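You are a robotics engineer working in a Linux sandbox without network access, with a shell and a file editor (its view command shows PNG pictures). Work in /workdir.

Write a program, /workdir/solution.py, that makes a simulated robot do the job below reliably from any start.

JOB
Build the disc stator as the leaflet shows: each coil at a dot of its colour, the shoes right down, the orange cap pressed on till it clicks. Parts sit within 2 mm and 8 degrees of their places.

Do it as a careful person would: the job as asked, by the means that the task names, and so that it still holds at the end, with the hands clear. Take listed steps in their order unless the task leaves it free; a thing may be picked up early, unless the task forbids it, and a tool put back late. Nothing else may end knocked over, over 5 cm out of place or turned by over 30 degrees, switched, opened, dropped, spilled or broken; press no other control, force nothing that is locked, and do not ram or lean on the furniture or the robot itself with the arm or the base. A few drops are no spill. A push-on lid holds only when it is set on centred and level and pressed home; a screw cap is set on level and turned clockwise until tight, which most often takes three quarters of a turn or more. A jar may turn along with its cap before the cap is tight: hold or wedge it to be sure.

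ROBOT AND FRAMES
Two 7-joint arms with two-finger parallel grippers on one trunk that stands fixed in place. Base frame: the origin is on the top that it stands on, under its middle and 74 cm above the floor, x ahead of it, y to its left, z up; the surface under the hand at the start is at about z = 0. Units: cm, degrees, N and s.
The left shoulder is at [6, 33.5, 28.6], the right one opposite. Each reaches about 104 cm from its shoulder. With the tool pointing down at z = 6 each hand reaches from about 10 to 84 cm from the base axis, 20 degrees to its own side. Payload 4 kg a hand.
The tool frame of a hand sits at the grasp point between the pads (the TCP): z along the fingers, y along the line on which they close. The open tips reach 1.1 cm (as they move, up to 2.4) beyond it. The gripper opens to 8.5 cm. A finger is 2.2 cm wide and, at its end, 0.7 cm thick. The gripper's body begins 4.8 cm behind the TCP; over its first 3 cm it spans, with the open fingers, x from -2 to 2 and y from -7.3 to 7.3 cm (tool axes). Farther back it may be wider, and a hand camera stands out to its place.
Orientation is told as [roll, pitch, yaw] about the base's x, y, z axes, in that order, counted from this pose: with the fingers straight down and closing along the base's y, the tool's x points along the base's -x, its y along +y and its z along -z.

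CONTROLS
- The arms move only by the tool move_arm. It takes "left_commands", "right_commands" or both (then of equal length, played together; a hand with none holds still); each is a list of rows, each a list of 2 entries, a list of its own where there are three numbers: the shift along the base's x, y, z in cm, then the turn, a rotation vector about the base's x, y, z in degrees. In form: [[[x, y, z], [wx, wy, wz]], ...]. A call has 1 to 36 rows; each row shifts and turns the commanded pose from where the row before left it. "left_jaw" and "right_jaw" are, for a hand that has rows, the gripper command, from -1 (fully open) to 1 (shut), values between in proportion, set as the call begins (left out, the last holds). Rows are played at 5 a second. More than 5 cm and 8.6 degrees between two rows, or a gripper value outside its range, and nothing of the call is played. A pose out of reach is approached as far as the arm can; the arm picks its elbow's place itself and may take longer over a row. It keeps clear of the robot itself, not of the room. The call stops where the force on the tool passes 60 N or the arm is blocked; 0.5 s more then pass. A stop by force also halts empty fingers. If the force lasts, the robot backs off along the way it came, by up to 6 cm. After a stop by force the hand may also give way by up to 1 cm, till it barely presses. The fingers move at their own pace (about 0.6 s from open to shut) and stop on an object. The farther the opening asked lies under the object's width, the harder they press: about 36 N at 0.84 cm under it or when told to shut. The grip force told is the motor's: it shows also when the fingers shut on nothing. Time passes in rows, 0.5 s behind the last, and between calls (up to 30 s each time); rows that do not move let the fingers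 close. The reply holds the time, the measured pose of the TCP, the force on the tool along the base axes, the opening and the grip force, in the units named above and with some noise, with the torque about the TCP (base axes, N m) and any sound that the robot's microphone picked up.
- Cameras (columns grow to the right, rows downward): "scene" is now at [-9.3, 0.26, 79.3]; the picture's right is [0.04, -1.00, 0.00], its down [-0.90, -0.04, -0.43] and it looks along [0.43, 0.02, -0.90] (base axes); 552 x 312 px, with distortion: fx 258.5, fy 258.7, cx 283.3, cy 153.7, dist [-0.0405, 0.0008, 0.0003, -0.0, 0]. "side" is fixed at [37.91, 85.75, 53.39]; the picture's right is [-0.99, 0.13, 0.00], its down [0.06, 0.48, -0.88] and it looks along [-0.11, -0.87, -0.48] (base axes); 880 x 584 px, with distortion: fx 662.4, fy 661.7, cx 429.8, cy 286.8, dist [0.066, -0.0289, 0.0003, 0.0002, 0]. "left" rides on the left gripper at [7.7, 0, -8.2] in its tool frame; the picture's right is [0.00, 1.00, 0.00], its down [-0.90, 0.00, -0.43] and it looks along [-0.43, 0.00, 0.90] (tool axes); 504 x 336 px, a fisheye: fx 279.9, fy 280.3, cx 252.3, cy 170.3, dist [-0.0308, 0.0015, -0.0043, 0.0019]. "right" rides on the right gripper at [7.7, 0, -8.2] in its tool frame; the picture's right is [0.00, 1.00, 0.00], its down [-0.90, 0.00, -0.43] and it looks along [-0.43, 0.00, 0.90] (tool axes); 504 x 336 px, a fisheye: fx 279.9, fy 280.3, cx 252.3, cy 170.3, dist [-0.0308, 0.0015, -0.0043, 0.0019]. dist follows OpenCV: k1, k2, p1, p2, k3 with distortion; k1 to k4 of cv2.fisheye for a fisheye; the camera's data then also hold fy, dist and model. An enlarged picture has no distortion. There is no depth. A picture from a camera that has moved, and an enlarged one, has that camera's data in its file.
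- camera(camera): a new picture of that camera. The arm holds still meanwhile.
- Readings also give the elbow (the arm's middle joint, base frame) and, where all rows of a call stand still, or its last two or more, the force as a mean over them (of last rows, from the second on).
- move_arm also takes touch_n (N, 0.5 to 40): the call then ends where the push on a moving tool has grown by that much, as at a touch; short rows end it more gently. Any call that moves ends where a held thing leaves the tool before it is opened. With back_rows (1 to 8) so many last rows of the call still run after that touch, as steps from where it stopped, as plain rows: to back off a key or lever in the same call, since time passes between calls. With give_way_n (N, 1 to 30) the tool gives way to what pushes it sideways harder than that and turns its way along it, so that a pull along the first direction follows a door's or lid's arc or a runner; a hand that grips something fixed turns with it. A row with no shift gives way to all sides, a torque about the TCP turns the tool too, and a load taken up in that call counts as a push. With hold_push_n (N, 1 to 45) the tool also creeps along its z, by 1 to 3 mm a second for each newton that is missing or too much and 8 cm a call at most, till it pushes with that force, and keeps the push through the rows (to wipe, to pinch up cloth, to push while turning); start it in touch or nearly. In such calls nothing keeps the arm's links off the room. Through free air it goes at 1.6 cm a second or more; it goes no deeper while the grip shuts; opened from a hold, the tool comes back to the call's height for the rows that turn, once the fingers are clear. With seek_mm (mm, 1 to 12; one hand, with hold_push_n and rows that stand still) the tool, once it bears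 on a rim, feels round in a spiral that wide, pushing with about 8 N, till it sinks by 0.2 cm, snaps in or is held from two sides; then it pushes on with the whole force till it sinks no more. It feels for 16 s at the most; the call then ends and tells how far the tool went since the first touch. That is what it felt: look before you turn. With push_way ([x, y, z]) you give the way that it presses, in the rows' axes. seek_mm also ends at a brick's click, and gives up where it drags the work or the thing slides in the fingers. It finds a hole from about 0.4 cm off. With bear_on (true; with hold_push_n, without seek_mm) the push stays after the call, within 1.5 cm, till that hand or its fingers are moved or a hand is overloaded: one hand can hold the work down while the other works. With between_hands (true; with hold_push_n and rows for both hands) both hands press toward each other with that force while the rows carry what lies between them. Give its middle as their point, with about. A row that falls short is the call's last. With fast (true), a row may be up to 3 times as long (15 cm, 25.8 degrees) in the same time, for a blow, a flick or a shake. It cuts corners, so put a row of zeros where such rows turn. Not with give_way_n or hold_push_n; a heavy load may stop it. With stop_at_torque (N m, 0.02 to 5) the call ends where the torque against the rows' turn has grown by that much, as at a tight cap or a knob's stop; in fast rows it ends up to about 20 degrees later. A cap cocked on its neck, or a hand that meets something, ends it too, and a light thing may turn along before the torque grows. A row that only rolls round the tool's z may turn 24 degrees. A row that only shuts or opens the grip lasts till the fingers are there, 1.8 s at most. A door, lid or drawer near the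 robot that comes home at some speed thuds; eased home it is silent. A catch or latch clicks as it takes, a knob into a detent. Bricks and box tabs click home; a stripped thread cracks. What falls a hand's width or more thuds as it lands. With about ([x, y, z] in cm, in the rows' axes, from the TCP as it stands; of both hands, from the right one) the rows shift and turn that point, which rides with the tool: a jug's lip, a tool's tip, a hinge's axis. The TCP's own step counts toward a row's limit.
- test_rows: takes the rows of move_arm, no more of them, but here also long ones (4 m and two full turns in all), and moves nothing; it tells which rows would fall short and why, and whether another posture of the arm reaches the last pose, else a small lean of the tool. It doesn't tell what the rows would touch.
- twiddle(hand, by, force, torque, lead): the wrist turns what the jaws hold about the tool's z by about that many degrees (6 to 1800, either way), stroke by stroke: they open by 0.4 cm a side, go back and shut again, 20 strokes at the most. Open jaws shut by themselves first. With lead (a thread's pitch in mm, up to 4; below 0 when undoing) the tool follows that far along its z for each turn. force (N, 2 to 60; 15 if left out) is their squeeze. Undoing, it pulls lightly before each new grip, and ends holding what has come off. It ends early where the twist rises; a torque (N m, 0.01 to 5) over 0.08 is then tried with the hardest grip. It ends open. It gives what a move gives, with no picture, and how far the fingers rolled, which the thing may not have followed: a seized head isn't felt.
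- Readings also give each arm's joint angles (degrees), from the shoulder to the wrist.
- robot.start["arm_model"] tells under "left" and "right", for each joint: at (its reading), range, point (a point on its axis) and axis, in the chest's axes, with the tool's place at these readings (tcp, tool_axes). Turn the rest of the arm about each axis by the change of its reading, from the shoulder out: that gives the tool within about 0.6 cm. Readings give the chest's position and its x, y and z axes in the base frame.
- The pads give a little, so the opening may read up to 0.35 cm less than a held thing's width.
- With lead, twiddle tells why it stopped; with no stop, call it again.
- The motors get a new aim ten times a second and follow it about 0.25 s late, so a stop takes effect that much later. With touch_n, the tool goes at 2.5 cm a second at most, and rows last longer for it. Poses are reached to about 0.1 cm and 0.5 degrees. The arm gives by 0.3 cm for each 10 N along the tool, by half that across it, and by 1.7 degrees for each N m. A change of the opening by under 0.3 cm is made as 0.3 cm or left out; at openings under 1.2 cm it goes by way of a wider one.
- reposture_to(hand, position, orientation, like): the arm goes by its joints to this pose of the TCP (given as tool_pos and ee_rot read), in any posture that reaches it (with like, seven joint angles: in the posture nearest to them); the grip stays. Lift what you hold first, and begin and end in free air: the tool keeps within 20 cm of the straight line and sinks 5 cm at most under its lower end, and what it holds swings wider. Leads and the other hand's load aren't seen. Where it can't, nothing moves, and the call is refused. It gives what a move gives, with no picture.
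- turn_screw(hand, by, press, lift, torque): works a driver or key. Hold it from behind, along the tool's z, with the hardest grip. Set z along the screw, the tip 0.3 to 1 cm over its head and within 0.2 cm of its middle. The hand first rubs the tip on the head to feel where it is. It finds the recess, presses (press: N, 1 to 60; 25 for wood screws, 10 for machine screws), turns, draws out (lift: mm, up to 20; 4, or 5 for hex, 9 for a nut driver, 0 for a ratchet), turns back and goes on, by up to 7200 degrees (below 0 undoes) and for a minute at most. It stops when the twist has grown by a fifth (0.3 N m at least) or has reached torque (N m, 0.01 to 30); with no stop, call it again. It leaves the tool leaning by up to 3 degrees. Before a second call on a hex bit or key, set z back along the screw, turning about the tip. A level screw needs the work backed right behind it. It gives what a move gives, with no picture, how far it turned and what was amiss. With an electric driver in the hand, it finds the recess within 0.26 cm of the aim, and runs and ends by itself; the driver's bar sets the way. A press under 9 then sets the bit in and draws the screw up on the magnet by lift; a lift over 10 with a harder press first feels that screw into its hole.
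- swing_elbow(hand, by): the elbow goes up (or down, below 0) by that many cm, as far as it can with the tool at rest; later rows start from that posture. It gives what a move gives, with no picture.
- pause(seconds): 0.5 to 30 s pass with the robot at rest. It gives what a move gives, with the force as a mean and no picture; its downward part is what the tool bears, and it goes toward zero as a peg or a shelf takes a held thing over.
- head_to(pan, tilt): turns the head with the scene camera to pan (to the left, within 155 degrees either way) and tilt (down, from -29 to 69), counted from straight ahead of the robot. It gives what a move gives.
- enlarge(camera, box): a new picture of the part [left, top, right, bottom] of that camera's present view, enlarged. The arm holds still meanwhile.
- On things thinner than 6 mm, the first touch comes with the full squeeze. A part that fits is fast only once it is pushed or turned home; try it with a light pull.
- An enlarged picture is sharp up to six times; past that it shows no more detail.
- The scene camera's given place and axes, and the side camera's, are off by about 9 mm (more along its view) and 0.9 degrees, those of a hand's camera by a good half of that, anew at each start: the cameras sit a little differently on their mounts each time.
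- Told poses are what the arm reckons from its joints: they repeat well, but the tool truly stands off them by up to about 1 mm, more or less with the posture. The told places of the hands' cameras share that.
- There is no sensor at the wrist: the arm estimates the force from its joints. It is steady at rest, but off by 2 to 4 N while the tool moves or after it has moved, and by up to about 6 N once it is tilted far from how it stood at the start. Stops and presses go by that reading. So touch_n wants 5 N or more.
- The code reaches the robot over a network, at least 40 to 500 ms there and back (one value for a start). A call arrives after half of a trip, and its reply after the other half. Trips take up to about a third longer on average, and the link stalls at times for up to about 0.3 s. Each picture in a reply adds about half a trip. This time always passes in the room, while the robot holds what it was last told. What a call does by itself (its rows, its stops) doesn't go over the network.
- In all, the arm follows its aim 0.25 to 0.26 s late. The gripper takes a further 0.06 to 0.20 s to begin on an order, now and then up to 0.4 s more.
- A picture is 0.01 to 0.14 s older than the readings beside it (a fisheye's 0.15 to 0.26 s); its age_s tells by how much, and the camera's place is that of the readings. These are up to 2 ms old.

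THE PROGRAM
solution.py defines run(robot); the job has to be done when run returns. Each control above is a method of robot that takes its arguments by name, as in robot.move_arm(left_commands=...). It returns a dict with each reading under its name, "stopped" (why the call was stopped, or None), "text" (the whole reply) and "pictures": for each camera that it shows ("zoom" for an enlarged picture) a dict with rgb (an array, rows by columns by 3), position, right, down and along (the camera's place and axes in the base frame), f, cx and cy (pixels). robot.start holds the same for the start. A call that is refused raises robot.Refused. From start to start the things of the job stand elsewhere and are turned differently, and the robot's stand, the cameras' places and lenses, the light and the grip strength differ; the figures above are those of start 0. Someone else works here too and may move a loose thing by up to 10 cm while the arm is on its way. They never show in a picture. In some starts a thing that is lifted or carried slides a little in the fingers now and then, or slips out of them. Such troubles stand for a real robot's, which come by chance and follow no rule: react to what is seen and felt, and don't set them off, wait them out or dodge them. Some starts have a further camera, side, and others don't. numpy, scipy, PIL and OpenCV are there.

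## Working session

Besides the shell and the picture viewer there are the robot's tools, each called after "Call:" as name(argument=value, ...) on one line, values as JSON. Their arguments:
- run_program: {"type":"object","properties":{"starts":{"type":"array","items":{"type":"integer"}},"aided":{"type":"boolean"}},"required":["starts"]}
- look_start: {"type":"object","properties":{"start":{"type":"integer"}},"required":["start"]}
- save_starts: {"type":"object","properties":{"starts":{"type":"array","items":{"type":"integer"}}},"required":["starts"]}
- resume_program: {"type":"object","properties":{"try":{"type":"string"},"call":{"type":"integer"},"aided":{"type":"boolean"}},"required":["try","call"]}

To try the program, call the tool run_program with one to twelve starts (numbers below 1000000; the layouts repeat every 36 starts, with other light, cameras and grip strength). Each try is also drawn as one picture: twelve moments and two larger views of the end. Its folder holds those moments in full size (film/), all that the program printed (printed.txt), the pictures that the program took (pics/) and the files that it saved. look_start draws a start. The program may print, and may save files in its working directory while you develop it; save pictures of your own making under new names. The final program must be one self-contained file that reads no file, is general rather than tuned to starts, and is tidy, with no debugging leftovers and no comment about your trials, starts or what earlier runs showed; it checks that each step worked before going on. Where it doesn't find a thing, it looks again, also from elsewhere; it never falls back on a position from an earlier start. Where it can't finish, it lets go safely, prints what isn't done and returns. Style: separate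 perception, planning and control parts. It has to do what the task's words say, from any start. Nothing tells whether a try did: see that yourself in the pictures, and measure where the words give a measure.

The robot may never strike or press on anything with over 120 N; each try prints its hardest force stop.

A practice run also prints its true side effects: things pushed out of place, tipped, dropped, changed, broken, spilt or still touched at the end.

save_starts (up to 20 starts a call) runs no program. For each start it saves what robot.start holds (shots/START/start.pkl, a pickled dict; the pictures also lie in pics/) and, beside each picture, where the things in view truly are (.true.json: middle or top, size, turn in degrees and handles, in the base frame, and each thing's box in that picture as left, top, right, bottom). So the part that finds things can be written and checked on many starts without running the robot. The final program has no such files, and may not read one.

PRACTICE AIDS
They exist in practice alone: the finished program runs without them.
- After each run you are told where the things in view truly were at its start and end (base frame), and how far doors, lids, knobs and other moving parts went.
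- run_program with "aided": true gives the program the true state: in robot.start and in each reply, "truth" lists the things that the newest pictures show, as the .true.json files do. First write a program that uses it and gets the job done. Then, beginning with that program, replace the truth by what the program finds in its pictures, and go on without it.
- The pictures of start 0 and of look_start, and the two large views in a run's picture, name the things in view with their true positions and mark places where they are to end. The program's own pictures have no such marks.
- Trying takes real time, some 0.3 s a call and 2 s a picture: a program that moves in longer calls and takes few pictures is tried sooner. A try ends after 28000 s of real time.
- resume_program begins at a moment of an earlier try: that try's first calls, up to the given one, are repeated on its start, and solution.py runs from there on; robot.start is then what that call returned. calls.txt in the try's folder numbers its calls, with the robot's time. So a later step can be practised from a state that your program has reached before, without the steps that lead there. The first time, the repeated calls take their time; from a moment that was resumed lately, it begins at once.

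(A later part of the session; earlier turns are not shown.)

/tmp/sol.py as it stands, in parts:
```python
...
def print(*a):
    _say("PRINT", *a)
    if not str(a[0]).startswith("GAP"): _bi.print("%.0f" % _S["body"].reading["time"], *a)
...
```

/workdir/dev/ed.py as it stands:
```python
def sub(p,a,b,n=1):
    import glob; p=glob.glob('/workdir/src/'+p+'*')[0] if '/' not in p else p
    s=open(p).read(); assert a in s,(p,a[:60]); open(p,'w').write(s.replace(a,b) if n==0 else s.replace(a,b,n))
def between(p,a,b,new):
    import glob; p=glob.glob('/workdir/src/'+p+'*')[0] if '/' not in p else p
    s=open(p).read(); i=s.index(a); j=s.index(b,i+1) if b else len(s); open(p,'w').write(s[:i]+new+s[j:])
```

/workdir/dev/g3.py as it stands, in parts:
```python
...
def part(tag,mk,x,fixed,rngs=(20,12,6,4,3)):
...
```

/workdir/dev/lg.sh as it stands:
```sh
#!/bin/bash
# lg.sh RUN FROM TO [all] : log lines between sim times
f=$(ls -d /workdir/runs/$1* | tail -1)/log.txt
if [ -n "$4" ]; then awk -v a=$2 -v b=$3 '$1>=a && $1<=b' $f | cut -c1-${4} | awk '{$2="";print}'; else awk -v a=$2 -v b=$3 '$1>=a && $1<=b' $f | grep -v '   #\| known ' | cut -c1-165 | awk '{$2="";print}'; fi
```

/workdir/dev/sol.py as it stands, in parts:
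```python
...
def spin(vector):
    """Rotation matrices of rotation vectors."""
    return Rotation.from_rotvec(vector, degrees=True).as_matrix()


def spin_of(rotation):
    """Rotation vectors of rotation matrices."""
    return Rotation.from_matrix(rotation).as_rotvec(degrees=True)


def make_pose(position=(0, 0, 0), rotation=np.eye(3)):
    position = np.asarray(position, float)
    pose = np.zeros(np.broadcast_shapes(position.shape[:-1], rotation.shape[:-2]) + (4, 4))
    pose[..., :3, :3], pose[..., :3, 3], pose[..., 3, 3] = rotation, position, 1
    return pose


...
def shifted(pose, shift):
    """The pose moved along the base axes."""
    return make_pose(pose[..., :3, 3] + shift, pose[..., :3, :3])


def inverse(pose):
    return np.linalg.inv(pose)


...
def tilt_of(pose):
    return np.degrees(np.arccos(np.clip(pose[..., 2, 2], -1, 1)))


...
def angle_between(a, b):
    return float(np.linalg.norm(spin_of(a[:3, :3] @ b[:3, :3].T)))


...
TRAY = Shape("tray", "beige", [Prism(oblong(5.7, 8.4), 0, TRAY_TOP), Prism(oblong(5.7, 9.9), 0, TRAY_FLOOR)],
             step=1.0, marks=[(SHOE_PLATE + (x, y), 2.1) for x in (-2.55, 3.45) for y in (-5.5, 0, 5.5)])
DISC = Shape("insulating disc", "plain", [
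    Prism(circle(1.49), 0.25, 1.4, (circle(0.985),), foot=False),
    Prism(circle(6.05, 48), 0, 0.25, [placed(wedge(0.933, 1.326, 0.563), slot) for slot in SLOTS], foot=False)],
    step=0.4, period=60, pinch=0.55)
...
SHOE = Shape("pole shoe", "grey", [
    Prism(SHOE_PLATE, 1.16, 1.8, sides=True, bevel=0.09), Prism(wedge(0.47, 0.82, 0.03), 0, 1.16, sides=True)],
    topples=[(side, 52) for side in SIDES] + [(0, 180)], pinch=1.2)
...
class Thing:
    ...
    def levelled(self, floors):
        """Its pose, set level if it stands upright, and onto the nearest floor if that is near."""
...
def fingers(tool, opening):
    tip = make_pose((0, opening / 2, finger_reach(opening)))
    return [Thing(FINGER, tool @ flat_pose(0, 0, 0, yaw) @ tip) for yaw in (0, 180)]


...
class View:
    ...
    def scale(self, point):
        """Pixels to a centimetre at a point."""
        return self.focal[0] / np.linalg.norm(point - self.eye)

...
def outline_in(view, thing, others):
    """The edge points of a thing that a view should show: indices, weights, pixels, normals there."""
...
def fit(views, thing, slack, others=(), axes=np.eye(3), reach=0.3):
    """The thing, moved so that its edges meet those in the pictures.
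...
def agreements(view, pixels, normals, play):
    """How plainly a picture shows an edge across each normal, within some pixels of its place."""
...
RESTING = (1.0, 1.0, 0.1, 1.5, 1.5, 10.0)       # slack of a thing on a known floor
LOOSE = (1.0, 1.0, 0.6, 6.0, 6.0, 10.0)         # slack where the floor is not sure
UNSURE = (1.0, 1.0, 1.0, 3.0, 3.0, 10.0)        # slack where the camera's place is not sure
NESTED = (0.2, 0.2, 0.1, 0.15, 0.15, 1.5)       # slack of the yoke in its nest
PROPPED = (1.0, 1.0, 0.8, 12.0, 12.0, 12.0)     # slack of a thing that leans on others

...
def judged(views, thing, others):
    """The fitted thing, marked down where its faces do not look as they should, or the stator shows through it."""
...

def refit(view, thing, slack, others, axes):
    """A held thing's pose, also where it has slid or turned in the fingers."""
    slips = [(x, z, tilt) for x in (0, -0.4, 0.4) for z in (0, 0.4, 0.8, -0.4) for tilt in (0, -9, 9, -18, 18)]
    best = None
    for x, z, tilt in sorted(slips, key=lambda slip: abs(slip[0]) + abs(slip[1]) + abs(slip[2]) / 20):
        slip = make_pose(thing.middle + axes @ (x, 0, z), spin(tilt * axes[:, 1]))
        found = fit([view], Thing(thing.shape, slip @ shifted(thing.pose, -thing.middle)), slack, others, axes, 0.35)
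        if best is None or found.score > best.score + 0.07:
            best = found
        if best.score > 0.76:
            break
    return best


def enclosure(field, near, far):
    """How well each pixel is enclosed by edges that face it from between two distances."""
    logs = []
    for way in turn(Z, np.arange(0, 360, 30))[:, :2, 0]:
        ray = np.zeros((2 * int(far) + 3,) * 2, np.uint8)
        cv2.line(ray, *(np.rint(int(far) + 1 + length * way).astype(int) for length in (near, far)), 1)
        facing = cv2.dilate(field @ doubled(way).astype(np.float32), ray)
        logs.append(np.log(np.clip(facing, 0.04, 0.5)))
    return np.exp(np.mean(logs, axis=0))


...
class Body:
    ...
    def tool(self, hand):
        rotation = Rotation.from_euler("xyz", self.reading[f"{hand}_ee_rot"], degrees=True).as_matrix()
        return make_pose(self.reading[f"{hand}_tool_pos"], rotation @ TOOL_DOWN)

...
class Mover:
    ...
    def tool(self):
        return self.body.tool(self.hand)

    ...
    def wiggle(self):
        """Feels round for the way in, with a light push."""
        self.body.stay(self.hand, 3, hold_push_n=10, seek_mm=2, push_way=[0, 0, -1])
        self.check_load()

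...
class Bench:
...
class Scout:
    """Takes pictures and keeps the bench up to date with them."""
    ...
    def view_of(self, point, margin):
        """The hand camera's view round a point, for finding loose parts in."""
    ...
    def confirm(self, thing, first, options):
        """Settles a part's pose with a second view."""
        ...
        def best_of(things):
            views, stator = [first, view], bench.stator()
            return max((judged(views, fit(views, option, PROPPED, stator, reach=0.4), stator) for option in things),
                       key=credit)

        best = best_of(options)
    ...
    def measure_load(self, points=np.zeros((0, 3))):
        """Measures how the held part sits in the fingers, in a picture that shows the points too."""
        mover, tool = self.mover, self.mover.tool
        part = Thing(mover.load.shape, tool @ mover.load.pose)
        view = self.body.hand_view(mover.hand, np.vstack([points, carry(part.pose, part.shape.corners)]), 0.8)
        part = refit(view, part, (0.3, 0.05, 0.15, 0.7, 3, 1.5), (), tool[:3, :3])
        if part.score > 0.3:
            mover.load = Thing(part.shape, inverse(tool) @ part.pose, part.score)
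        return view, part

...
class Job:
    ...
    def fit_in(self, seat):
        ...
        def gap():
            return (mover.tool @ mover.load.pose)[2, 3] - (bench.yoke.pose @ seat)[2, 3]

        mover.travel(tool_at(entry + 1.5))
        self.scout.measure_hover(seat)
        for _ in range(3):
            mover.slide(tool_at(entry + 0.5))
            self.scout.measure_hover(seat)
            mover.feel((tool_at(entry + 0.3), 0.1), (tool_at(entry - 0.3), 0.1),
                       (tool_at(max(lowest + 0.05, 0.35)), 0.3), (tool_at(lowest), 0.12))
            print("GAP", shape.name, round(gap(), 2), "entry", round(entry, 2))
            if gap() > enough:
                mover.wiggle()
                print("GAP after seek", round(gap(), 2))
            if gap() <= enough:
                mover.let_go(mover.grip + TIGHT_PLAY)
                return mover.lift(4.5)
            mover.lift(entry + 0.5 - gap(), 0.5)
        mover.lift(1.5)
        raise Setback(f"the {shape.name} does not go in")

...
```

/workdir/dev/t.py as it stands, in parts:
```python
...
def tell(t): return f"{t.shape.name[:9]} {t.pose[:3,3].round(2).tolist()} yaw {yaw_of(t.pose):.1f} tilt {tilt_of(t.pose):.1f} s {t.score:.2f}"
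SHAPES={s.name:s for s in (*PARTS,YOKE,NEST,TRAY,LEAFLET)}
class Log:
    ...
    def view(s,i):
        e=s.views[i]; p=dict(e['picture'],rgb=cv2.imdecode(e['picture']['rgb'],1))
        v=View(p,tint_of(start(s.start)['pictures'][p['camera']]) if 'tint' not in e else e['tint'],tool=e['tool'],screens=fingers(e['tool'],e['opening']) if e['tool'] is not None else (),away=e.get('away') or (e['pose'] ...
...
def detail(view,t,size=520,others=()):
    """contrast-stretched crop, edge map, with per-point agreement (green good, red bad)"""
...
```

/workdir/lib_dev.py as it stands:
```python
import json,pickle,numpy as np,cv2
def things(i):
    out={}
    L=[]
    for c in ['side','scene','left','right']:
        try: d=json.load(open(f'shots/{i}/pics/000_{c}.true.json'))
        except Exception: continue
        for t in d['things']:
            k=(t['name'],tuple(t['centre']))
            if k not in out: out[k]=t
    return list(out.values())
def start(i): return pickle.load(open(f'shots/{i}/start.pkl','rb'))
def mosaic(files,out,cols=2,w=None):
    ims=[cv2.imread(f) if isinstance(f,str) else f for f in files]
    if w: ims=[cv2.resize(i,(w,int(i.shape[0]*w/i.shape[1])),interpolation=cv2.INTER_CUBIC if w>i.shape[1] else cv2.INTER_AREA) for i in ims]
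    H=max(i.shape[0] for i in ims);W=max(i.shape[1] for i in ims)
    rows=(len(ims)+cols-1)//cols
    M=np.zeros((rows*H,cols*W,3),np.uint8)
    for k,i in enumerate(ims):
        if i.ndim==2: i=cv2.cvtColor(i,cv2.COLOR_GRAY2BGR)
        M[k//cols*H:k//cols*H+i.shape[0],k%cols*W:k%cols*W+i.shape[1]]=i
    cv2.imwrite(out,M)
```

View /tmp/m.png

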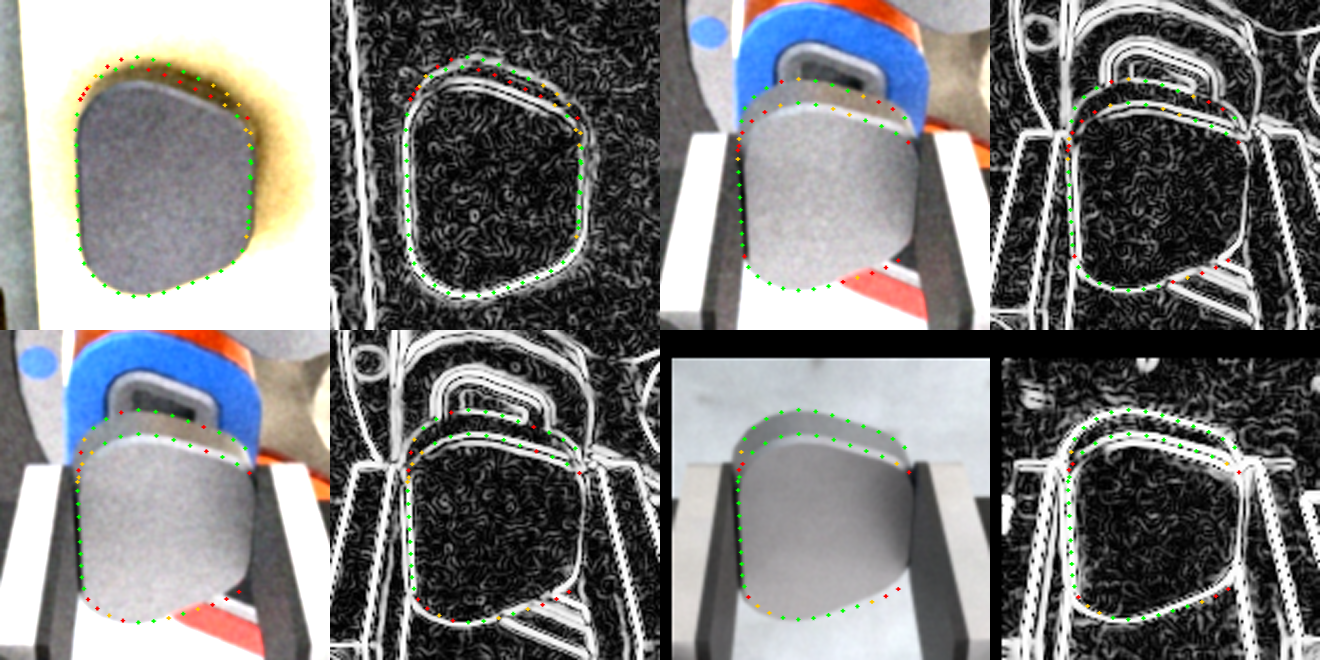

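```bash
cd /workdir && grep -h "confirmed" runs/01[345]_*/log.txt | awk '{for(i=1;i<=NF;i++) if($i=="tilt" && $(i+1)>0 && $(i+1)<45) print}' | cut -c1-120; cat > /tmp/q5.py <<'E'
import sys; sys.path.insert(0,'/workdir/dev')
from t import *
L=Log('015_start5')
a,b=L.view(225),L.view(229)
f=[f for f in L.fits if f['views']==[225,229]][0]; t=Thing(SHOE,f['start']); print(tell(t))
for sl in (PROPPED,LOOSE,RESTING,(1,1,.8,1.5,1.5,10)):
    j=judged([a,b],fit([a,b],t,sl,reach=.4),()); print(tell(j),round(j.evidence,2))
print('close',tell(fit([b],Thing(SHOE,t.levelled([.4])),RESTING,reach=.4)))
for i in (239,242,245,248,251):
    v=L.view(i); f=[f for f in L.fits if f['views']==[i] and f['by']=='refit'][0]; t=Thing(SHOE,f['pose'],f['score']); ax=v.tool[:3,:3]
    out=[tell(t)]
    for roll in (0,-7,7):
        s=Thing(SHOE,make_pose(t.middle,spin(roll*ax[:,0]))@shifted(t.pose,-t.middle))
        g=fit([v],s,(.3,.08,.15,3,3,2),(),ax,.35); out.append(f'{g.middle} t{tilt_of(g.pose):.1f} s{g.score:.2f}')
    print(i,*out)
E
python3 /tmp/q5.py
```

```text
 137.2  166 confirmed insulatin [27.95, 5.95, 1.34] yaw 20.8 tilt 10.6 s 0.95
1285.9 2066 confirmed lock cap [28.01, -3.97, -0.06] yaw -0.1 tilt 9.0 s 0.93
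1469.5 2281 confirmed lock cap [28.02, -3.92, -0.01] yaw -0.1 tilt 8.2 s 0.92
 690.0 1196 confirmed lock cap [67.15, 12.55, 0.3] yaw -0.6 tilt 11.8 s 0.69
 644.3 1273 confirmed pole shoe [57.65, -6.67, 4.24] yaw 6.9 tilt 31.7 s 0.80
 781.6 1466 confirmed pole shoe [32.05, -20.97, 0.18] yaw -160.2 tilt 10.3 s 0.81
 585.9 1006 confirmed pole shoe [14.54, 33.94, 0.51] yaw 2.3 tilt 9.4 s 0.58
 589.1 1011 confirmed pole shoe [14.37, 34.05, 0.52] yaw 1.8 tilt 12.4 s 0.73
 646.9 1103 confirmed pole shoe [14.57, 39.68, 0.56] yaw 1.2 tilt 8.5 s 0.93
 431.9  754 confirmed pole shoe [30.4, 49.55, 0.55] yaw 0.4 tilt 8.8 s 0.63
 533.1  996 confirmed pole shoe [24.35, 49.4, 0.57] yaw -0.9 tilt 9.4 s 0.88
 536.0 1001 confirmed pole shoe [24.05, 49.47, 0.59] yaw -1.1 tilt 15.6 s 0.86
pole shoe [30.59, 49.47, 0.4] yaw 0.1 tilt 0.1 s 1.00
pole shoe [30.4, 49.62, 0.44] yaw 0.5 tilt 9.2 s 0.63 10.39
pole shoe [30.45, 49.5, 0.5] yaw 0.0 tilt 5.0 s 0.65 10.18
pole shoe [30.56, 49.48, 0.49] yaw 0.1 tilt 0.8 s 0.65 10.15
pole shoe [30.56, 49.46, 0.53] yaw 0.1 tilt 0.9 s 0.64 10.11
close pole shoe [30.56, 49.55, 0.41] yaw -0.1 tilt 0.6 s 0.68
239 pole shoe [32.76, 23.9, 5.39] yaw 29.5 tilt 6.7 s 0.54 [32.69 23.95  6.28] t7.1 s0.60 [32.69 23.99  6.28] t7.7 s0.42 [32.71 24.01  6.21] t9.5 s0.74
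242 pole shoe [32.84, 24.01, 4.43] yaw 29.7 tilt 0.6 s 0.51 [32.81 23.98  5.31] t3.3 s0.62 [32.78 24.01  5.33] t4.7 s0.38 [32.85 24.03  5.25] t7.2 s0.68
245 pole shoe [32.7, 24.01, 4.39] yaw 29.8 tilt 0.5 s 0.63 [32.72 24.    5.32] t2.6 s0.63 [32.63 24.    5.32] t4.5 s0.47 [32.76 24.06  5.26] t6.9 s0.68
248 pole shoe [32.76, 24.02, 4.42] yaw 30.0 tilt 0.4 s 0.60 [32.79 24.04  5.33] t2.4 s0.63 [32.71 24.01  5.33] t4.4 s0.46 [32.83 24.07  5.3 ] t6.4 s0.65
251 pole shoe [44.12, 13.04, 2.5] yaw 20.1 tilt 0.4 s 0.78 [44.17 13.06  3.37] t3.6 s0.88 [44.07 13.04  3.42] t4.3 s0.60 [44.19 13.08  3.37] t6.2 s0.90
```

```bash
cd /workdir && dev/lg.sh 015_start29 630 742 | grep -v "fit measure" | cut -c1-170
```

```text
632.1  refit 416 pole shoe [20.24, -3.03, 2.67] yaw -179.8 tilt 1.7 s 0.73 slid [-0.02, 0.01, -0.1] [-0.2, -1.7, 0.0]
639.6  HANDLE pole shoe [20.27, -3.09, 0.0] yaw 180.0 tilt 0.0 s 1.00 after call 272
639.6  plan ('right', 'seat', [25.8, 9.6, 2.9], 'lean 0', 'w 2.64 cost 10')
642.5  inspected 418 pole shoe [20.35, -3.18, 0.0] yaw 179.8 tilt 0.0 s 0.71 [(0.71, 0), (0.32, 53), (0.33, 46), (0.3, 52)]
642.5  plan ('right', 'seat', [25.8, 9.6, 2.9], 'lean 0', 'w 2.64 cost 11')
649.5  confirmed pole shoe [20.37, -3.16, 0.0] yaw -179.8 tilt 0.0 s 0.70
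658.4  refit 428 pole shoe [25.94, 9.6, 5.47] yaw -148.4 tilt 0.3 s 0.54 slid [-0.08, 0.03, -0.03] [0.1, 0.5, -0.2]
661.5  refit 439 pole shoe [25.5, 9.94, 4.94] yaw -148.3 tilt 5.6 s 0.55 slid [0.36, 0.02, -0.46] [0.0, 5.3, -0.0]
666.6  PRINT GAP pole shoe 1.44 entry 1.1
672.5  PRINT GAP after seek 0.72
674.7  refit 450 pole shoe [25.76, 9.62, 4.5] yaw -148.3 tilt 0.1 s 0.50 slid [-0.02, 0.01, 0.04] [0.0, -0.6, -0.3]
679.2  PRINT GAP pole shoe 1.4 entry 1.1
685.0  PRINT GAP after seek 0.41
687.5  refit 461 pole shoe [25.78, 9.56, 4.41] yaw -148.4 tilt 0.6 s 0.52 slid [-0.02, 0.01, 0.06] [0.0, -0.6, 0.1]
692.1  PRINT GAP pole shoe 1.31 entry 1.1
696.1  PRINT GAP after seek 0.35
698.5  PRINT Trying again: the pole shoe does not go in.
701.6  refit 472 pole shoe [32.36, -3.24, 2.43] yaw -159.6 tilt 0.2 s 0.84 slid [-0.07, -0.02, 0.06] [0.1, -0.1, -0.5]
707.5  HANDLE pole shoe [32.27, -3.09, 0.0] yaw -160.0 tilt 0.0 s 1.00 after call 302
707.5  plan ('right', 'seat', [25.7, 9.6, 2.9], 'lean 0', 'w 2.64 cost 1')
709.2  inspected 474 pole shoe [32.34, -3.2, 0.0] yaw -162.8 tilt 0.0 s 0.59 [(0.59, 0), (0.31, 51), (0.3, 53), (0.31, 48)]
709.2  plan ('right', 'seat', [25.7, 9.6, 2.9], 'lean 0', 'w 2.64 cost 1')
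712.3  confirmed pole shoe [32.28, -3.22, 0.0] yaw -161.8 tilt 0.0 s 0.66
721.4  refit 486 pole shoe [25.82, 9.58, 5.43] yaw -147.7 tilt 0.6 s 0.58 slid [-0.09, 0.05, 0.01] [0.2, -0.4, -0.6]
724.8  refit 497 pole shoe [25.72, 9.64, 4.53] yaw -148.3 tilt 0.1 s 0.54 slid [0.03, -0.02, -0.01] [-0.0, 0.1, -0.0]
731.4  PRINT GAP pole shoe -0.11 entry 1.1
733.9  PRINT GAP seated 0.66 [-0.01 -0.07 0.14] [-1.5 0.1 0. ]
733.9  HANDLE pole shoe [76.21, -4.53, 1.82] yaw -169.6 tilt 179.2 s 0.39 after call 317
733.9  plan ('right', 'SHIFT', [46.8, -8.3, 1.6], 'lean 42', 'w 2.89 cost 433')
740.5  PRINT Trying again: the pole shoe is not where it was.
```

```bash
cd /workdir && cat > /tmp/q3.py <<'E'
import sys; sys.path.insert(0,'/workdir/dev')
from t import *
L=Log('015_start29')
ids=[428,439,450,461,486,497]
ims=[]
for i in ids:
    f=[f for f in L.fits if f['views'][-1]==i and f['by']=='refit'][0]; t=Thing(SHOE,f['pose'])
    print(i,[(q['centre'],q['yaw'],q['tilt']) for q in L.views[i]['truth'] if q['name']=='pole shoe' and q['centre'][2]>3.9], t.middle, round(tilt_of(t.pose),1), L.views[i]['opening'])
    ims+=detail(L.view(i),t,330)
mosaic(ims,'/tmp/m.png',4,330)
E
python3 /tmp/q3.py
```

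```text
428 [([25.8, 9.7, 6.3], -148.0, 0)] [25.94  9.6   6.37] 0.3 2.68
439 [([25.6, 9.7, 5.4], -148.0, 0)] [25.55  9.86  5.84] 5.6 2.68
450 [([25.8, 9.4, 4.9], -149.0, 5)] [25.76  9.62  5.4 ] 0.1 2.68
461 [([25.8, 9.4, 4.9], -149.0, 4)] [25.77  9.57  5.31] 0.6 2.68
486 [([25.7, 9.8, 6.4], -147.0, 0)] [25.81  9.59  6.33] 0.6 2.72
497 [([25.6, 9.8, 5.4], -148.0, 0)] [25.72  9.64  5.43] 0.1 2.72
```

View /tmp/m.png

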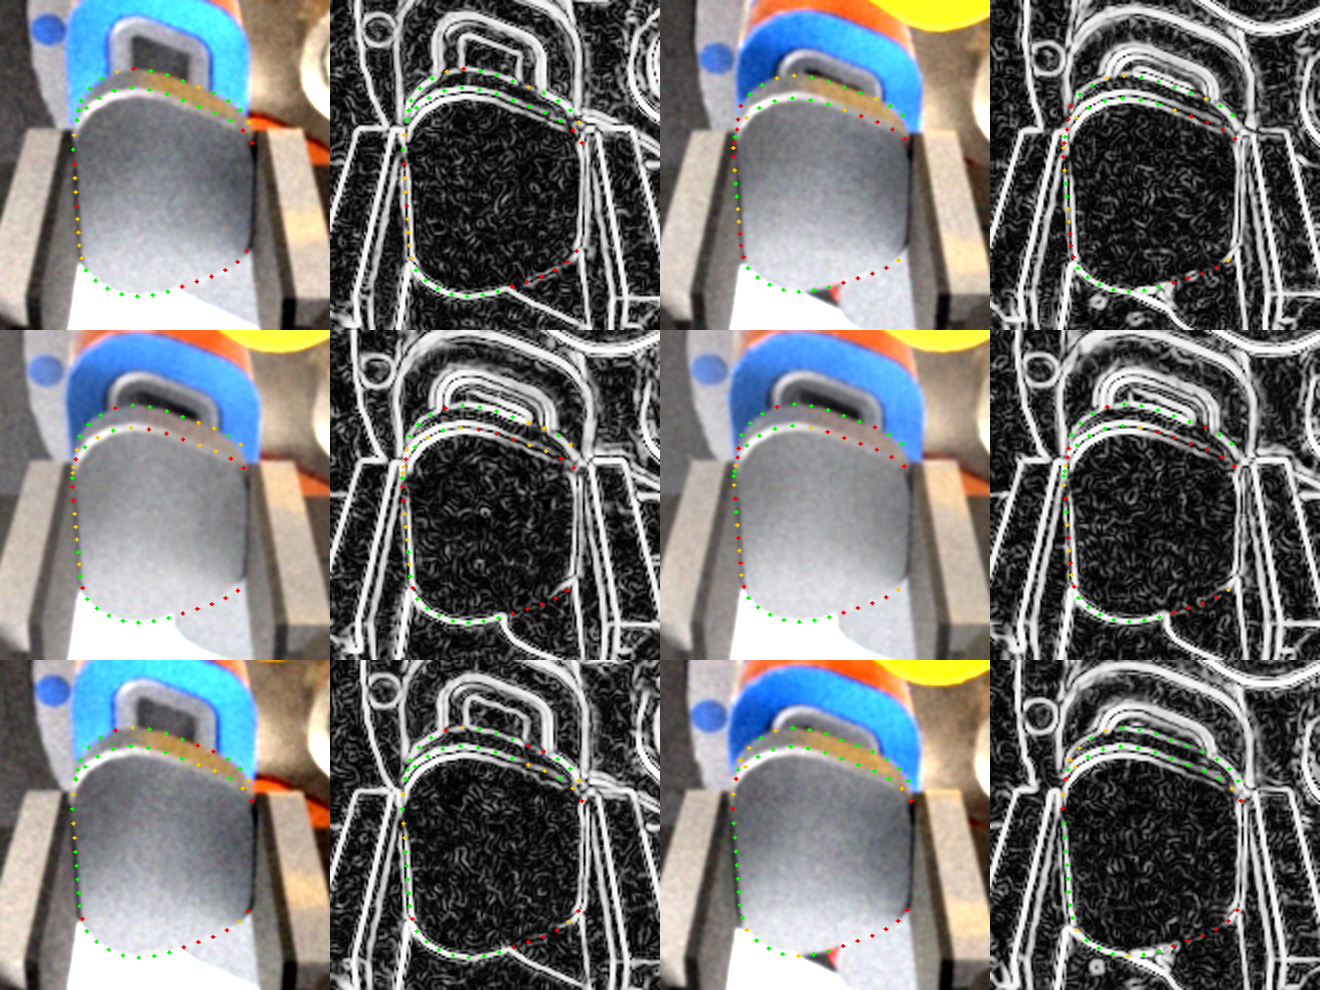

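```bash
cd /workdir && cat > /tmp/e8.py <<'E'
import sys; sys.path.insert(0,'/workdir/dev')
from ed import *
between('s3','def refit(view','def enclosure(','''def refit(view, thing, slack, others, axes):
    """A held thing's pose, also where it has slid or turned in the fingers."""
    def slip(pose):
        return np.linalg.norm(Thing(thing.shape, pose).middle - thing.middle) + angle_between(pose, thing.pose) / 20

    changes = [((x, 0, z), (0, tilt, 0)) for x in (0, -0.4, 0.4) for z in (0, 0.4, 0.8, -0.4)
               for tilt in (0, -9, 9, -18, 18)] + [((0, 0, 0), (roll, tilt, 0)) for roll in (-7, 7) for tilt in (0, -9, 9)]
    poses = [make_pose(thing.middle + axes @ shift, spin(axes @ twist)) @ shifted(thing.pose, -thing.middle)
             for shift, twist in changes]
    found = []
    for pose in sorted(poses, key=slip):
        found.append(fit([view], Thing(thing.shape, pose), slack, others, axes, 0.35))
        if found[-1].score > 0.76:
            break
    return max(found, key=lambda part: part.score - 0.2 * min(1, slip(part.pose)))


''')
sub('s7','''            return max((judged(views, fit(views, option, PROPPED, stator, reach=0.4), stator) for option in things),
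                       key=credit)
''','''            return max((judged(views, fit(views, option, slack, stator, reach=0.4), stator) for option in things
                        for slack in [PROPPED] + [STANDING] * bool(option.upright)), key=credit)
''')
sub('s3','''LOOSE = (''','''STANDING = (1.0, 1.0, 0.8, 1.5, 1.5, 10.0)      # slack of an upright thing on any floor
LOOSE = (''')
sub('s8','''            if gap() > enough:
                mover.wiggle()
                print("GAP after seek", round(gap(), 2))
            if gap() <= enough:
''','''            touch = gap()
            if touch > enough:
                mover.wiggle()
                print("GAP after seek", round(gap(), 2))
            if gap() <= enough or gap() <= min(enough + 0.4, touch - 0.5):
''')
E
python3 /tmp/e8.py; cat > dev/r_refit.py <<'E'
# refit regression against truth
import sys; sys.path.insert(0,'/workdir/dev')
from t import *
n=0; E=[]
for d in sorted(sum((glob.glob(f'/workdir/runs/{r}_*') for r in sys.argv[1:]),[])):
    L=Log(d)
    for f in L.fits:
        if f['by']!='refit': continue
        i=f['views'][0]; e=L.views[i]; sh=SHAPES[f['name']]; old=Thing(sh,f['pose'],f['score']); st=Thing(sh,f['start'])
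        if old.score>.76 and np.linalg.norm(old.middle-st.middle)<.2: continue
        T=[q for q in e['truth'] or [] if q['name']==f['name'] and np.linalg.norm(old.middle-q['centre'])<1.3]
        if not T: continue
        q=min(T,key=lambda q:np.linalg.norm(old.middle-q['centre'])); v=L.view(i)
        new=refit(v,st,(0.3,0.05,0.15,0.7,3,1.5),(),v.tool[:3,:3]); n+=1
        er=lambda t:(np.linalg.norm(t.middle-q['centre']),abs(tilt_of(t.pose)-q['tilt']))
        E.append([*er(old),*er(new)])
        if np.linalg.norm(new.middle-old.middle)>.08 or angle_between(new.pose,old.pose)>2 or er(new)[0]>.35:
            print(d[-11:],i,f['name'][:6],'old %.2f %.0f'%er(old),'s%.2f'%old.score,'| new %.2f %.0f'%er(new),'s%.2f'%new.score,flush=True)
print(n,np.mean(E,0))
E
time python3 dev/r_refit.py 015
```

```text
/015_start2 396 pole s old 0.14 1 s0.65 | new 0.18 6 s0.75
015_start20 165 blue c old 0.17 0 s0.86 | new 0.30 1 s0.80
015_start20 378 pole s old 0.38 8 s0.86 | new 0.10 6 s0.87
015_start20 392 pole s old 0.39 1 s0.61 | new 0.09 7 s0.75
015_start20 395 pole s old 0.87 2 s0.68 | new 0.50 6 s0.70
015_start20 398 pole s old 0.20 1 s0.81 | new 0.82 1 s0.67
015_start20 442 pole s old 0.35 2 s0.81 | new 0.35 2 s0.81
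015_start20 492 pole s old 0.15 2 s0.74 | new 0.16 5 s0.80
015_start26 616 lock c old 0.15 0 s0.67 | new 0.20 1 s0.69
015_start29 231 pole s old 0.08 0 s0.55 | new 0.06 6 s0.62
015_start29 360 pole s old 0.10 0 s0.56 | new 0.08 7 s0.71
015_start29 439 pole s old 0.47 6 s0.55 | new 0.19 7 s0.56
015_start29 450 pole s old 0.55 5 s0.50 | new 0.55 5 s0.50
015_start29 461 pole s old 0.45 3 s0.52 | new 0.45 3 s0.52
015_start31 245 pole s old 0.55 7 s0.62 | new 0.08 6 s0.66
015_start31 399 pole s old 0.29 7 s0.79 | new 0.16 2 s0.65
015_start31 461 pole s old 0.42 1 s0.81 | new 0.24 7 s0.77
/015_start5 126 blue c old 0.08 0 s0.73 | new 0.04 3 s0.75
/015_start5 239 pole s old 0.29 2 s0.54 | new 0.24 0 s0.74
/015_start5 242 pole s old 0.22 7 s0.51 | new 0.18 1 s0.68
80 [0.19 1.29 0.17 1.6 ]
real	1m7.934s
user	1m7.438s
sys	0m0.163s
```

```bash
cd /workdir && cat > /tmp/q6.py <<'E'
import sys; sys.path.insert(0,'/workdir/dev')
from t import *
D={}; 
for d in sorted(glob.glob('/workdir/runs/01[345]_*')):
    if '014_start2' in d: continue
    L=Log(d); last=None; ref=None
    for f in L.fits:
        if f['by']!='refit': continue
        i=f['views'][0]; e=L.views[i]; sh=SHAPES[f['name']]; st=Thing(sh,f['start']); ft=Thing(sh,f['pose'])
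        first=last is None or not np.allclose(inverse(e['tool'])@f['start'],last,atol=1e-3)
        last=inverse(e['tool'])@f['pose'] if f['score']>.3 else inverse(e['tool'])@f['start']
        if first: ref=inverse(e['tool'])@f['start']
        T=[q for q in e['truth'] or [] if q['name']==f['name'] and np.linalg.norm(st.middle-q['centre'])<1.5]
        if not T: continue
        q=min(T,key=lambda q:np.linalg.norm(st.middle-q['centre'])); r=Thing(sh,e['tool']@ref); ax=e['tool'][:3,:3]
        dt=(q['centre']-r.middle)@ax; df=(ft.middle-r.middle)@ax; rot=spin_of(ft.pose[:3,:3]@r.pose[:3,:3].T)@ax
        D.setdefault(f['name'][-4:],[]).append([*dt,*df,rot[1]])
        if np.abs(dt).max()>.3 or np.abs(df).max()>.25 or abs(rot[1])>4:
            print(d[-11:],i,f['name'][:6],'F' if first else ' ','true',dt.round(1),'tilt',q['tilt'],'(%.0f)'%tilt_of(r.pose),'fit',df.round(1),'%.0f'%rot[1],'s%.2f'%f['score'])
for k,v in D.items(): v=np.array(v); print(k,len(v),np.median(v,0),1.48*np.median(np.abs(v-np.median(v,0)),0))
E
python3 /tmp/q6.py
```

```text
/013_start1 36 insula F true [ 0.   0.  -0.4] tilt 3 (0) fit [ 0.   0.  -0.3] 2 s0.68
/013_start1 39 insula   true [ 0.1  0.  -0.4] tilt 4 (2) fit [ 0.   0.  -0.3] 2 s0.70
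/013_start1 147 red co F true [-0.2  0.   0.1] tilt 0 (0) fit [-0.3  0.  -0. ] 0 s0.86
/013_start1 449 pole s   true [ 0.3 -0.1  0.1] tilt 0 (0) fit [ 0.1 -0.1  0. ] -1 s0.69
/013_start1 505 lock c F true [0.1 0.  0.6] tilt 1 (0) fit [-0.  -0.1  0.5] 0 s0.73
/013_start1 508 lock c   true [0.1 0.  0.6] tilt 2 (1) fit [-0.1 -0.1  0.6] 1 s0.73
/013_start1 554 lock c F true [ 0.2 -0.   0.5] tilt 0 (0) fit [ 0.2 -0.1  0.1] 0 s0.68
/013_start1 624 lock c F true [-0.  -0.1 -0.1] tilt 9 (0) fit [-0.2  0.   0.1] 5 s0.72
014_start12 317 pole s F true [ 0.4 -0.  -0.1] tilt 2 (0) fit [ 0.1 -0.   0.1] 4 s0.65
014_start12 320 pole s   true [ 0.3 -0.  -0.1] tilt 5 (4) fit [ 0.  -0.   0.1] 5 s0.62
014_start12 544 pole s F true [ 0.4  0.2 -0.1] tilt 0 (0) fit [ 0.2  0.1 -0. ] -1 s0.71
014_start12 547 pole s   true [ 0.3  0.1 -0. ] tilt 1 (1) fit [ 0.2  0.  -0.1] -0 s0.78
014_start12 570 connec   true [ 0.2  0.  -0. ] tilt 19 (3) fit [-0.1 -0.  -0.3] 2 s0.64
014_start12 573 connec   true [ 0.1 -0.  -0.1] tilt 18 (2) fit [-0.1  0.  -0.3] 2 s0.70
014_start17 500 pole s F true [ 0.3 -0.  -0.7] tilt 17 (15) fit [ 0.2  0.1 -0.5] 3 s0.87
/014_start4 382 pole s F true [ 0.2 -0.2 -0.4] tilt 72 (77) fit [-0.1 -0.1  0.5] -0 s0.57
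/015_start2 243 pole s   true [ 0.3 -0.  -0.1] tilt 0 (0) fit [ 0.3 -0.1 -0. ] 0 s0.75
/015_start2 279 pole s F true [ 0.5  0.1 -0. ] tilt 0 (0) fit [0.3 0.  0. ] 0 s0.77
/015_start2 282 pole s   true [ 0.4  0.2 -0. ] tilt 0 (0) fit [ 0.3  0.1 -0.1] 1 s0.75
015_start20 378 pole s F true [0.1 0.  0.1] tilt 1 (0) fit [-0.2 -0.1  0.3] -9 s0.86
015_start20 392 pole s F true [-0.  -0.   0.1] tilt 0 (0) fit [-0.3 -0.1  0.3] -1 s0.61
015_start20 395 pole s   true [ 0.1 -0.1 -0. ] tilt 1 (1) fit [-0.6 -0.1  0.5] 2 s0.68
015_start26 62 blue c F true [ 0.3 -0.  -0. ] tilt 0 (0) fit [-0.  -0.   0.1] -1 s0.88
015_start29 439 pole s   true [ 0.1  0.  -0.1] tilt 0 (0) fit [ 0.3  0.1 -0.5] 6 s0.55
015_start29 450 pole s   true [ 0.1 -0.   0.1] tilt 5 (5) fit [ 0.3  0.1 -0.5] 5 s0.50
015_start29 461 pole s   true [0.1 0.  0. ] tilt 4 (5) fit [ 0.2  0.1 -0.4] 5 s0.52
015_start29 472 pole s   true [ 0.2 -0.   0. ] tilt 4 (5) fit [ 0.2  0.1 -0.3] 4 s0.84
015_start31 245 pole s F true [0.1 0.  0. ] tilt 1 (0) fit [-0.4  0.   0.3] 8 s0.62
015_start31 332 pole s F true [0.  0.1 0.1] tilt 12 (0) fit [-0. -0. -0.] 10 s0.58
015_start31 399 pole s F true [ 0.1 -0.1  0.1] tilt 5 (0) fit [0.  0.  0.4] 11 s0.79
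/015_start5 109 yellow F true [-0.   0.   0.4] tilt 0 (0) fit [-0.1  0.1  0.3] 0 s0.82
/015_start5 112 yellow   true [-0.   0.   0.5] tilt 1 (1) fit [-0.1  0.1  0.4] 0 s0.81
/015_start5 239 pole s F true [-0.  -0.2  0.2] tilt 9 (0) fit [-0.   0.1  0. ] 7 s0.54
/015_start5 242 pole s   true [-0.  -0.1  0.1] tilt 8 (7) fit [-0.   0.1  0. ] 6 s0.51
/015_start5 245 pole s   true [-0.  -0.1  0.1] tilt 7 (6) fit [-0.1  0.2  0.1] 6 s0.63
/015_start5 248 pole s   true [ 0.  -0.1  0.1] tilt 7 (6) fit [-0.1  0.2  0.1] 6 s0.60
/015_start5 251 pole s   true [-0.  -0.1  0.1] tilt 6 (7) fit [-0.1  0.2  0.1] 7 s0.78
/015_start5 463 pole s F true [ 0.  -0.   0.2] tilt 0 (0) fit [0.  0.  0.3] -1 s0.68
/015_start5 466 pole s   true [ 0.1 -0.   0.3] tilt 1 (1) fit [0.1 0.  0.3] -0 s0.73
disc 21 [-0.05  0.    0.01 -0.01 -0.   -0.12  0.09] [0.12 0.05 0.05 0.05 0.04 0.02 0.1 ]
coil 143 [ 0.02  0.   -0.01 -0.03 -0.01 -0.09  0.14] [0.1  0.05 0.05 0.08 0.06 0.05 0.34]
shoe 180 [ 0.1   0.   -0.   -0.01  0.   -0.01 -0.09] [0.09 0.05 0.06 0.08 0.07 0.06 0.77]
ring 27 [ 0.06 -0.02 -0.01 -0.08 -0.02  0.02 -0.72] [0.08 0.06 0.04 0.06 0.07 0.03 0.45]
 cap 48 [ 0.04 -0.02  0.   -0.08  0.01  0.11  0.01] [0.07 0.05 0.04 0.09 0.04 0.09 0.26]
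```

```bash
cd /workdir && cat > /tmp/q7.py <<'E'
import sys; sys.path.insert(0,'/workdir/dev')
from t import *
slack=eval(sys.argv[1]); C=[]
H=[(x,z,t) for x in (0,-.4,.4) for z in (0,.4,.8,-.4) for t in (0,-9,9,-18,18)]
for d in sorted(glob.glob('/workdir/runs/01[45]_*')):
    if '014_start2' in d: continue
    L=Log(d); last=None; ref=None
    for f in L.fits:
        if f['by']!='refit': continue
        i=f['views'][0]; e=L.views[i]; sh=SHAPES[f['name']]; st=Thing(sh,f['start'])
        first=last is None or not np.allclose(inverse(e['tool'])@f['start'],last,atol=1e-3)
        last=inverse(e['tool'])@f['pose'] if f['score']>.3 else inverse(e['tool'])@f['start']
        if first: ref=inverse(e['tool'])@f['start']
        T=[q for q in e['truth'] or [] if q['name']==f['name'] and np.linalg.norm(st.middle-q['centre'])<1.5]
        if not T or sh is DISC: continue
        q=min(T,key=lambda q:np.linalg.norm(st.middle-q['centre'])); r=Thing(sh,e['tool']@ref); ax=e['tool'][:3,:3]
        dt=(q['centre']-r.middle)@ax
        if 'coil' in f['name'] and np.abs(dt).max()<.25 and i%3: continue
        v=L.view(i); rows=[]
        for x,z,t in H:
            g=fit([v],Thing(sh,make_pose(r.middle+ax@(x,0,z),spin(t*ax[:,1]))@shifted(r.pose,-r.middle)),slack,(),ax,.35)
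            seen,w,px,n=outline_in(v,g,()); a=agreements(v,px,n,max(.7,.035*v.scale(g.middle))); a0=agreements(v,px,n,.3)
            rows.append([*(g.middle-r.middle)@ax,(spin_of(g.pose[:3,:3]@r.pose[:3,:3].T)@ax)[1],tilt_of(g.pose),g.score,a@w/w.sum(),a0@w/w.sum()])
        C.append((d[-11:],i,f['name'][-4:],dt,q['tilt'],np.array(rows)))
pickle.dump(C,open(sys.argv[2],'wb'))
E
(python3 /tmp/q7.py "(.3,.05,.15,.7,3,1.5)" /tmp/c1.pkl &  python3 /tmp/q7.py "(.12,.05,.1,.7,1.2,1.5)" /tmp/c2.pkl; wait)
cat > /tmp/q8.py <<'E'
import pickle,numpy as np,itertools
H=np.array([(x,z,t) for x in (0,-.4,.4) for z in (0,.4,.8,-.4) for t in (0,-9,9,-18,18)])
order=np.argsort(np.abs(H)@(1,1,1/20),kind='stable')
B={'coil':(.05,0,.08),'shoe':(.11,0,0),'ring':(.13,0,-.03),' cap':(.12,0,-.1)}
def ev(C,col,px,pz,pt,stop,show=False):
    bad=0;E=[]
    for d,i,n,dt,tq,R in C:
        R=R[order]; k=np.flatnonzero(R[:,5]>stop); R=R[:k[0]+1] if len(k) else R
        val=R[:,col]-px*np.abs(R[:,0])-pz*np.where(R[:,2]>0,R[:,2],-2.5*R[:,2])-pt*np.minimum(np.abs(R[:,3]),12)
        r=R[val.argmax()]; e=np.linalg.norm(dt-r[:3]-B[n])+.016*abs(tq-r[4]); E.append(e)
        if show and e>.3: print(d,i,n,dt.round(1),tq,r.round(2))
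    E=np.array(E); return int((E>.3).sum()),round(E.mean(),3)
if __name__=='__main__':
  for f in('/tmp/c1.pkl','/tmp/c2.pkl'):
    C=pickle.load(open(f,'rb')); res=[(ev(C,*p),p) for p in itertools.product((5,6,7),(0,.15,.3,.5),(0,.1,.2),(0,.004,.008),(.76,2))]
    print(f,len(C),'plain',ev(C,5,.07,.07,.003,.76))
    for col in (5,6,7):
        for r in sorted(x for x in res if x[1][0]==col)[:3]: print('  ',r)
E
python3 /tmp/q8.py
```

```text
/tmp/c1.pkl 255 plain (24, np.float64(0.163))
   ((12, np.float64(0.146)), (5, 0.15, 0.2, 0.008, 0.76))
   ((12, np.float64(0.147)), (5, 0.3, 0.2, 0.008, 0.76))
   ((12, np.float64(0.148)), (5, 0.3, 0.1, 0.008, 2))
   ((12, np.float64(0.143)), (6, 0.15, 0.1, 0.008, 2))
   ((12, np.float64(0.146)), (6, 0.3, 0.2, 0.008, 2))
   ((13, np.float64(0.145)), (6, 0.3, 0.2, 0.008, 0.76))
   ((15, np.float64(0.148)), (7, 0.3, 0.2, 0.008, 0.76))
   ((15, np.float64(0.148)), (7, 0.3, 0.2, 0.008, 2))
   ((17, np.float64(0.156)), (7, 0.3, 0.2, 0.004, 2))
/tmp/c2.pkl 255 plain (17, np.float64(0.155))
   ((12, np.float64(0.143)), (5, 0.3, 0.2, 0.008, 0.76))
   ((13, np.float64(0.142)), (5, 0.3, 0.2, 0.008, 2))
   ((13, np.float64(0.145)), (5, 0.15, 0.2, 0.008, 0.76))
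   ((12, np.float64(0.14)), (6, 0.3, 0.2, 0.008, 2))
   ((13, np.float64(0.141)), (6, 0.3, 0.2, 0.008, 0.76))
   ((13, np.float64(0.142)), (6, 0.15, 0.1, 0.008, 0.76))
   ((12, np.float64(0.142)), (7, 0.3, 0.2, 0.008, 2))
   ((12, np.float64(0.146)), (7, 0.3, 0.2, 0.004, 0.76))
   ((12, np.float64(0.146)), (7, 0.3, 0.2, 0.004, 2))
```

```bash
cd /tmp && python3 -c "
from q8 import *
C=pickle.load(open('/tmp/c2.pkl','rb')); print(ev(C,5,.3,.2,.008,.76,True))"
```

```text
014_start17 211 shoe [ 0.2 -0.1 -0.1] 4 [-0.06  0.06  0.    0.27  0.98  0.59  0.65  0.57]
014_start17 500 shoe [ 0.3 -0.  -0.7] 17 [-6.000e-02  7.000e-02  2.000e-02 -1.057e+01  2.555e+01  7.500e-01
  7.700e-01  7.400e-01]
/014_start4 382 shoe [ 0.2 -0.2 -0.4] 72 [-8.000e-02 -4.000e-02  4.000e-01  3.200e-01  7.662e+01  5.600e-01
  6.000e-01  5.000e-01]
/014_start4 394 shoe [-0.2  0.   0. ] 3 [ 0.05 -0.03  0.03 -0.17  0.24  0.65  0.69  0.53]
015_start26 62 coil [ 0.3 -0.  -0. ] 0 [-0.01 -0.01  0.04 -0.76  0.59  0.87  0.88  0.85]
/015_start5 239 shoe [-0.  -0.2  0.2] 9 [ 0.02  0.07 -0.02  8.35  8.34  0.56  0.61  0.51]
/015_start5 242 shoe [-0.  -0.1  0.1] 8 [-0.    0.05  0.    8.55  1.84  0.54  0.56  0.38]
/015_start5 245 shoe [-0.  -0.1  0.1] 7 [ 0.01  0.02 -0.02  8.44  2.24  0.48  0.53  0.36]
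/015_start5 248 shoe [ 0.  -0.1  0.1] 7 [ 0.15  0.04  0.05 -9.39 15.53  0.52  0.54  0.43]
/015_start5 251 shoe [-0.  -0.1  0.1] 6 [-0.04  0.08 -0.01  8.55  2.1   0.81  0.82  0.74]
/015_start5 463 shoe [ 0.  -0.   0.2] 0 [0.25 0.02 0.02 1.36 1.49 0.65 0.67 0.63]
/015_start5 492 shoe [-0.  -0.   0.2] 70 [ 2.000e-02  2.000e-02  1.000e-02 -3.500e-01  7.345e+01  8.900e-01
  8.900e-01  8.700e-01]
(12, np.float64(0.143))
```

```bash
cd /workdir && cat > /tmp/e9.py <<'E'
import sys; sys.path.insert(0,'/workdir/dev')
from ed import *
between('s3','def refit(view','def enclosure(','''def refit(view, thing):
    """A thing in the hand that took the view, also where it has slid or turned in the fingers."""
    axes = view.tool[:3, :3]

    def unlikeliness(part):
        x, _, z = (part.middle - thing.middle) @ axes
        return 0.3 * abs(x) + max(0.2 * z, -0.5 * z) + 0.008 * min(12, angle_between(part.pose, thing.pose))

    slips = itertools.product((0, -0.4, 0.4), (0, 0.4, 0.8, -0.4), (0, -9, 9, -18, 18))
    tries = [Thing(thing.shape, make_pose(thing.middle + axes @ (x, 0, z), spin(tilt * axes[:, 1]))
                   @ shifted(thing.pose, -thing.middle)) for x, z, tilt in slips]
    found = []
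    for part in sorted(tries, key=unlikeliness):
        found.append(fit([view], part, HELD, (), axes, 0.35))
        if found[-1].score > 0.76:
            break
    return max(found, key=lambda part: part.score - unlikeliness(part))


''')
sub('s3','''PROPPED = (''','''HELD = (0.12, 0.05, 0.1, 0.7, 1.2, 1.5)         # slack of a thing in the fingers, in the tool's axes
PROPPED = (''')
sub('s7','''        part = refit(view, part, (0.3, 0.05, 0.15, 0.7, 3, 1.5), (), tool[:3, :3])
''','''        part = refit(view, part)
''')
E
python3 /tmp/e9.py; sed -i 's/refit(v,st,.*v.tool\[:3,:3\]);/refit(v,st);/' dev/r_refit.py
cat > dev/r_confirm.py <<'E'
# confirm regression: replays Scout.confirm on logged view pairs
import sys; sys.path.insert(0,'/workdir/dev')
from t import *
E=[]
for d in sorted(sum((glob.glob(f'/workdir/runs/{r}_*') for r in sys.argv[1:]),[])):
    L=Log(d); pairs={}
    for f in L.fits:
        if len(f['views'])==2: pairs.setdefault(tuple(f['views']),[]).append(f)
    for (a,b),F in pairs.items():
        e=L.views[b]; sh=SHAPES[F[0]['name']]; bench=Bench(); T=dict(e['things'])
        bench.nest,bench.yoke,bench.leaflet=[Thing(SHAPES[n],T[n]) for n in('nest','yoke','leaflet')]; bench.tray=Thing(TRAY,T['tray']) if 'tray' in T else None
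        bench.built=[Thing(SHAPES[n],p) for n,p in e['built']]
        views=iter([L.view(a),L.view(b)]); body=type('B',(),dict(hand_view=lambda *x:next(views)))(); sc=Scout(body,bench,type('M',(),dict(hand='left'))())
        th=Thing(sh,F[0]['start']); first=sc.view_of(th.middle,0)
        opts=[]
        for f in F[:8]:
            if not any(np.allclose(o.pose,f['start']) for o in opts): opts.append(Thing(sh,f['start']))
        try: sc.confirm(th,first,opts[:4])
        except Setback as x: print(d[-11:],b,sh.name[:6],'SETBACK'); continue
        Q=[q for q in e['truth'] or [] if q['name']==sh.name]
        if not Q: continue
        q=min(Q,key=lambda q:np.linalg.norm(th.middle-q['centre'])); er=np.linalg.norm(th.middle-q['centre']); tl=tilt_of(th.pose); et=min(abs(tl-q['tilt']),abs(180-tl-q['tilt']) if sh.reversible else 999)
        E.append((er,et))
        if (er>.45 and q['tilt']<5) or er>.8 or et>6: print(d[-11:],b,tell(th),'err %.2f'%er,'true tilt',q['tilt'],flush=True)
print(len(E),np.median(E,0))
E
time python3 dev/r_confirm.py 014 015
```

```text
Still running in the background as job /tmp/bash_jobs.1000/a4cac10fd4b6 (pid 6221).
```

```bash
cat /tmp/bash_jobs.1000/a4cac10fd4b6/stdout | cut -c1-150; tail -4 /tmp/bash_jobs.1000/a4cac10fd4b6/stderr
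```

```text
014_start17 173 pole s SETBACK
014_start17 275 pole s SETBACK
014_start17 540 pole s SETBACK
014_start17 560 pole s SETBACK
014_start17 580 pole s SETBACK
014_start17 600 pole s SETBACK
014_start17 620 pole s SETBACK
014_start17 640 pole s SETBACK
014_start17 660 pole s SETBACK
014_start17 682 pole s SETBACK
/014_start2 72 yellow SETBACK
/014_start2 402 pole s SETBACK
015_start26 365 pole s SETBACK
015_start26 384 pole s SETBACK
015_start26 394 pole s SETBACK
015_start26 414 pole s SETBACK
015_start26 434 pole s SETBACK
015_start26 452 pole s SETBACK
015_start31 145 yellow SETBACK
258 [0.11 0.  ]

real	11m2.431s
user	11m2.784s
sys	0m22.204s
```

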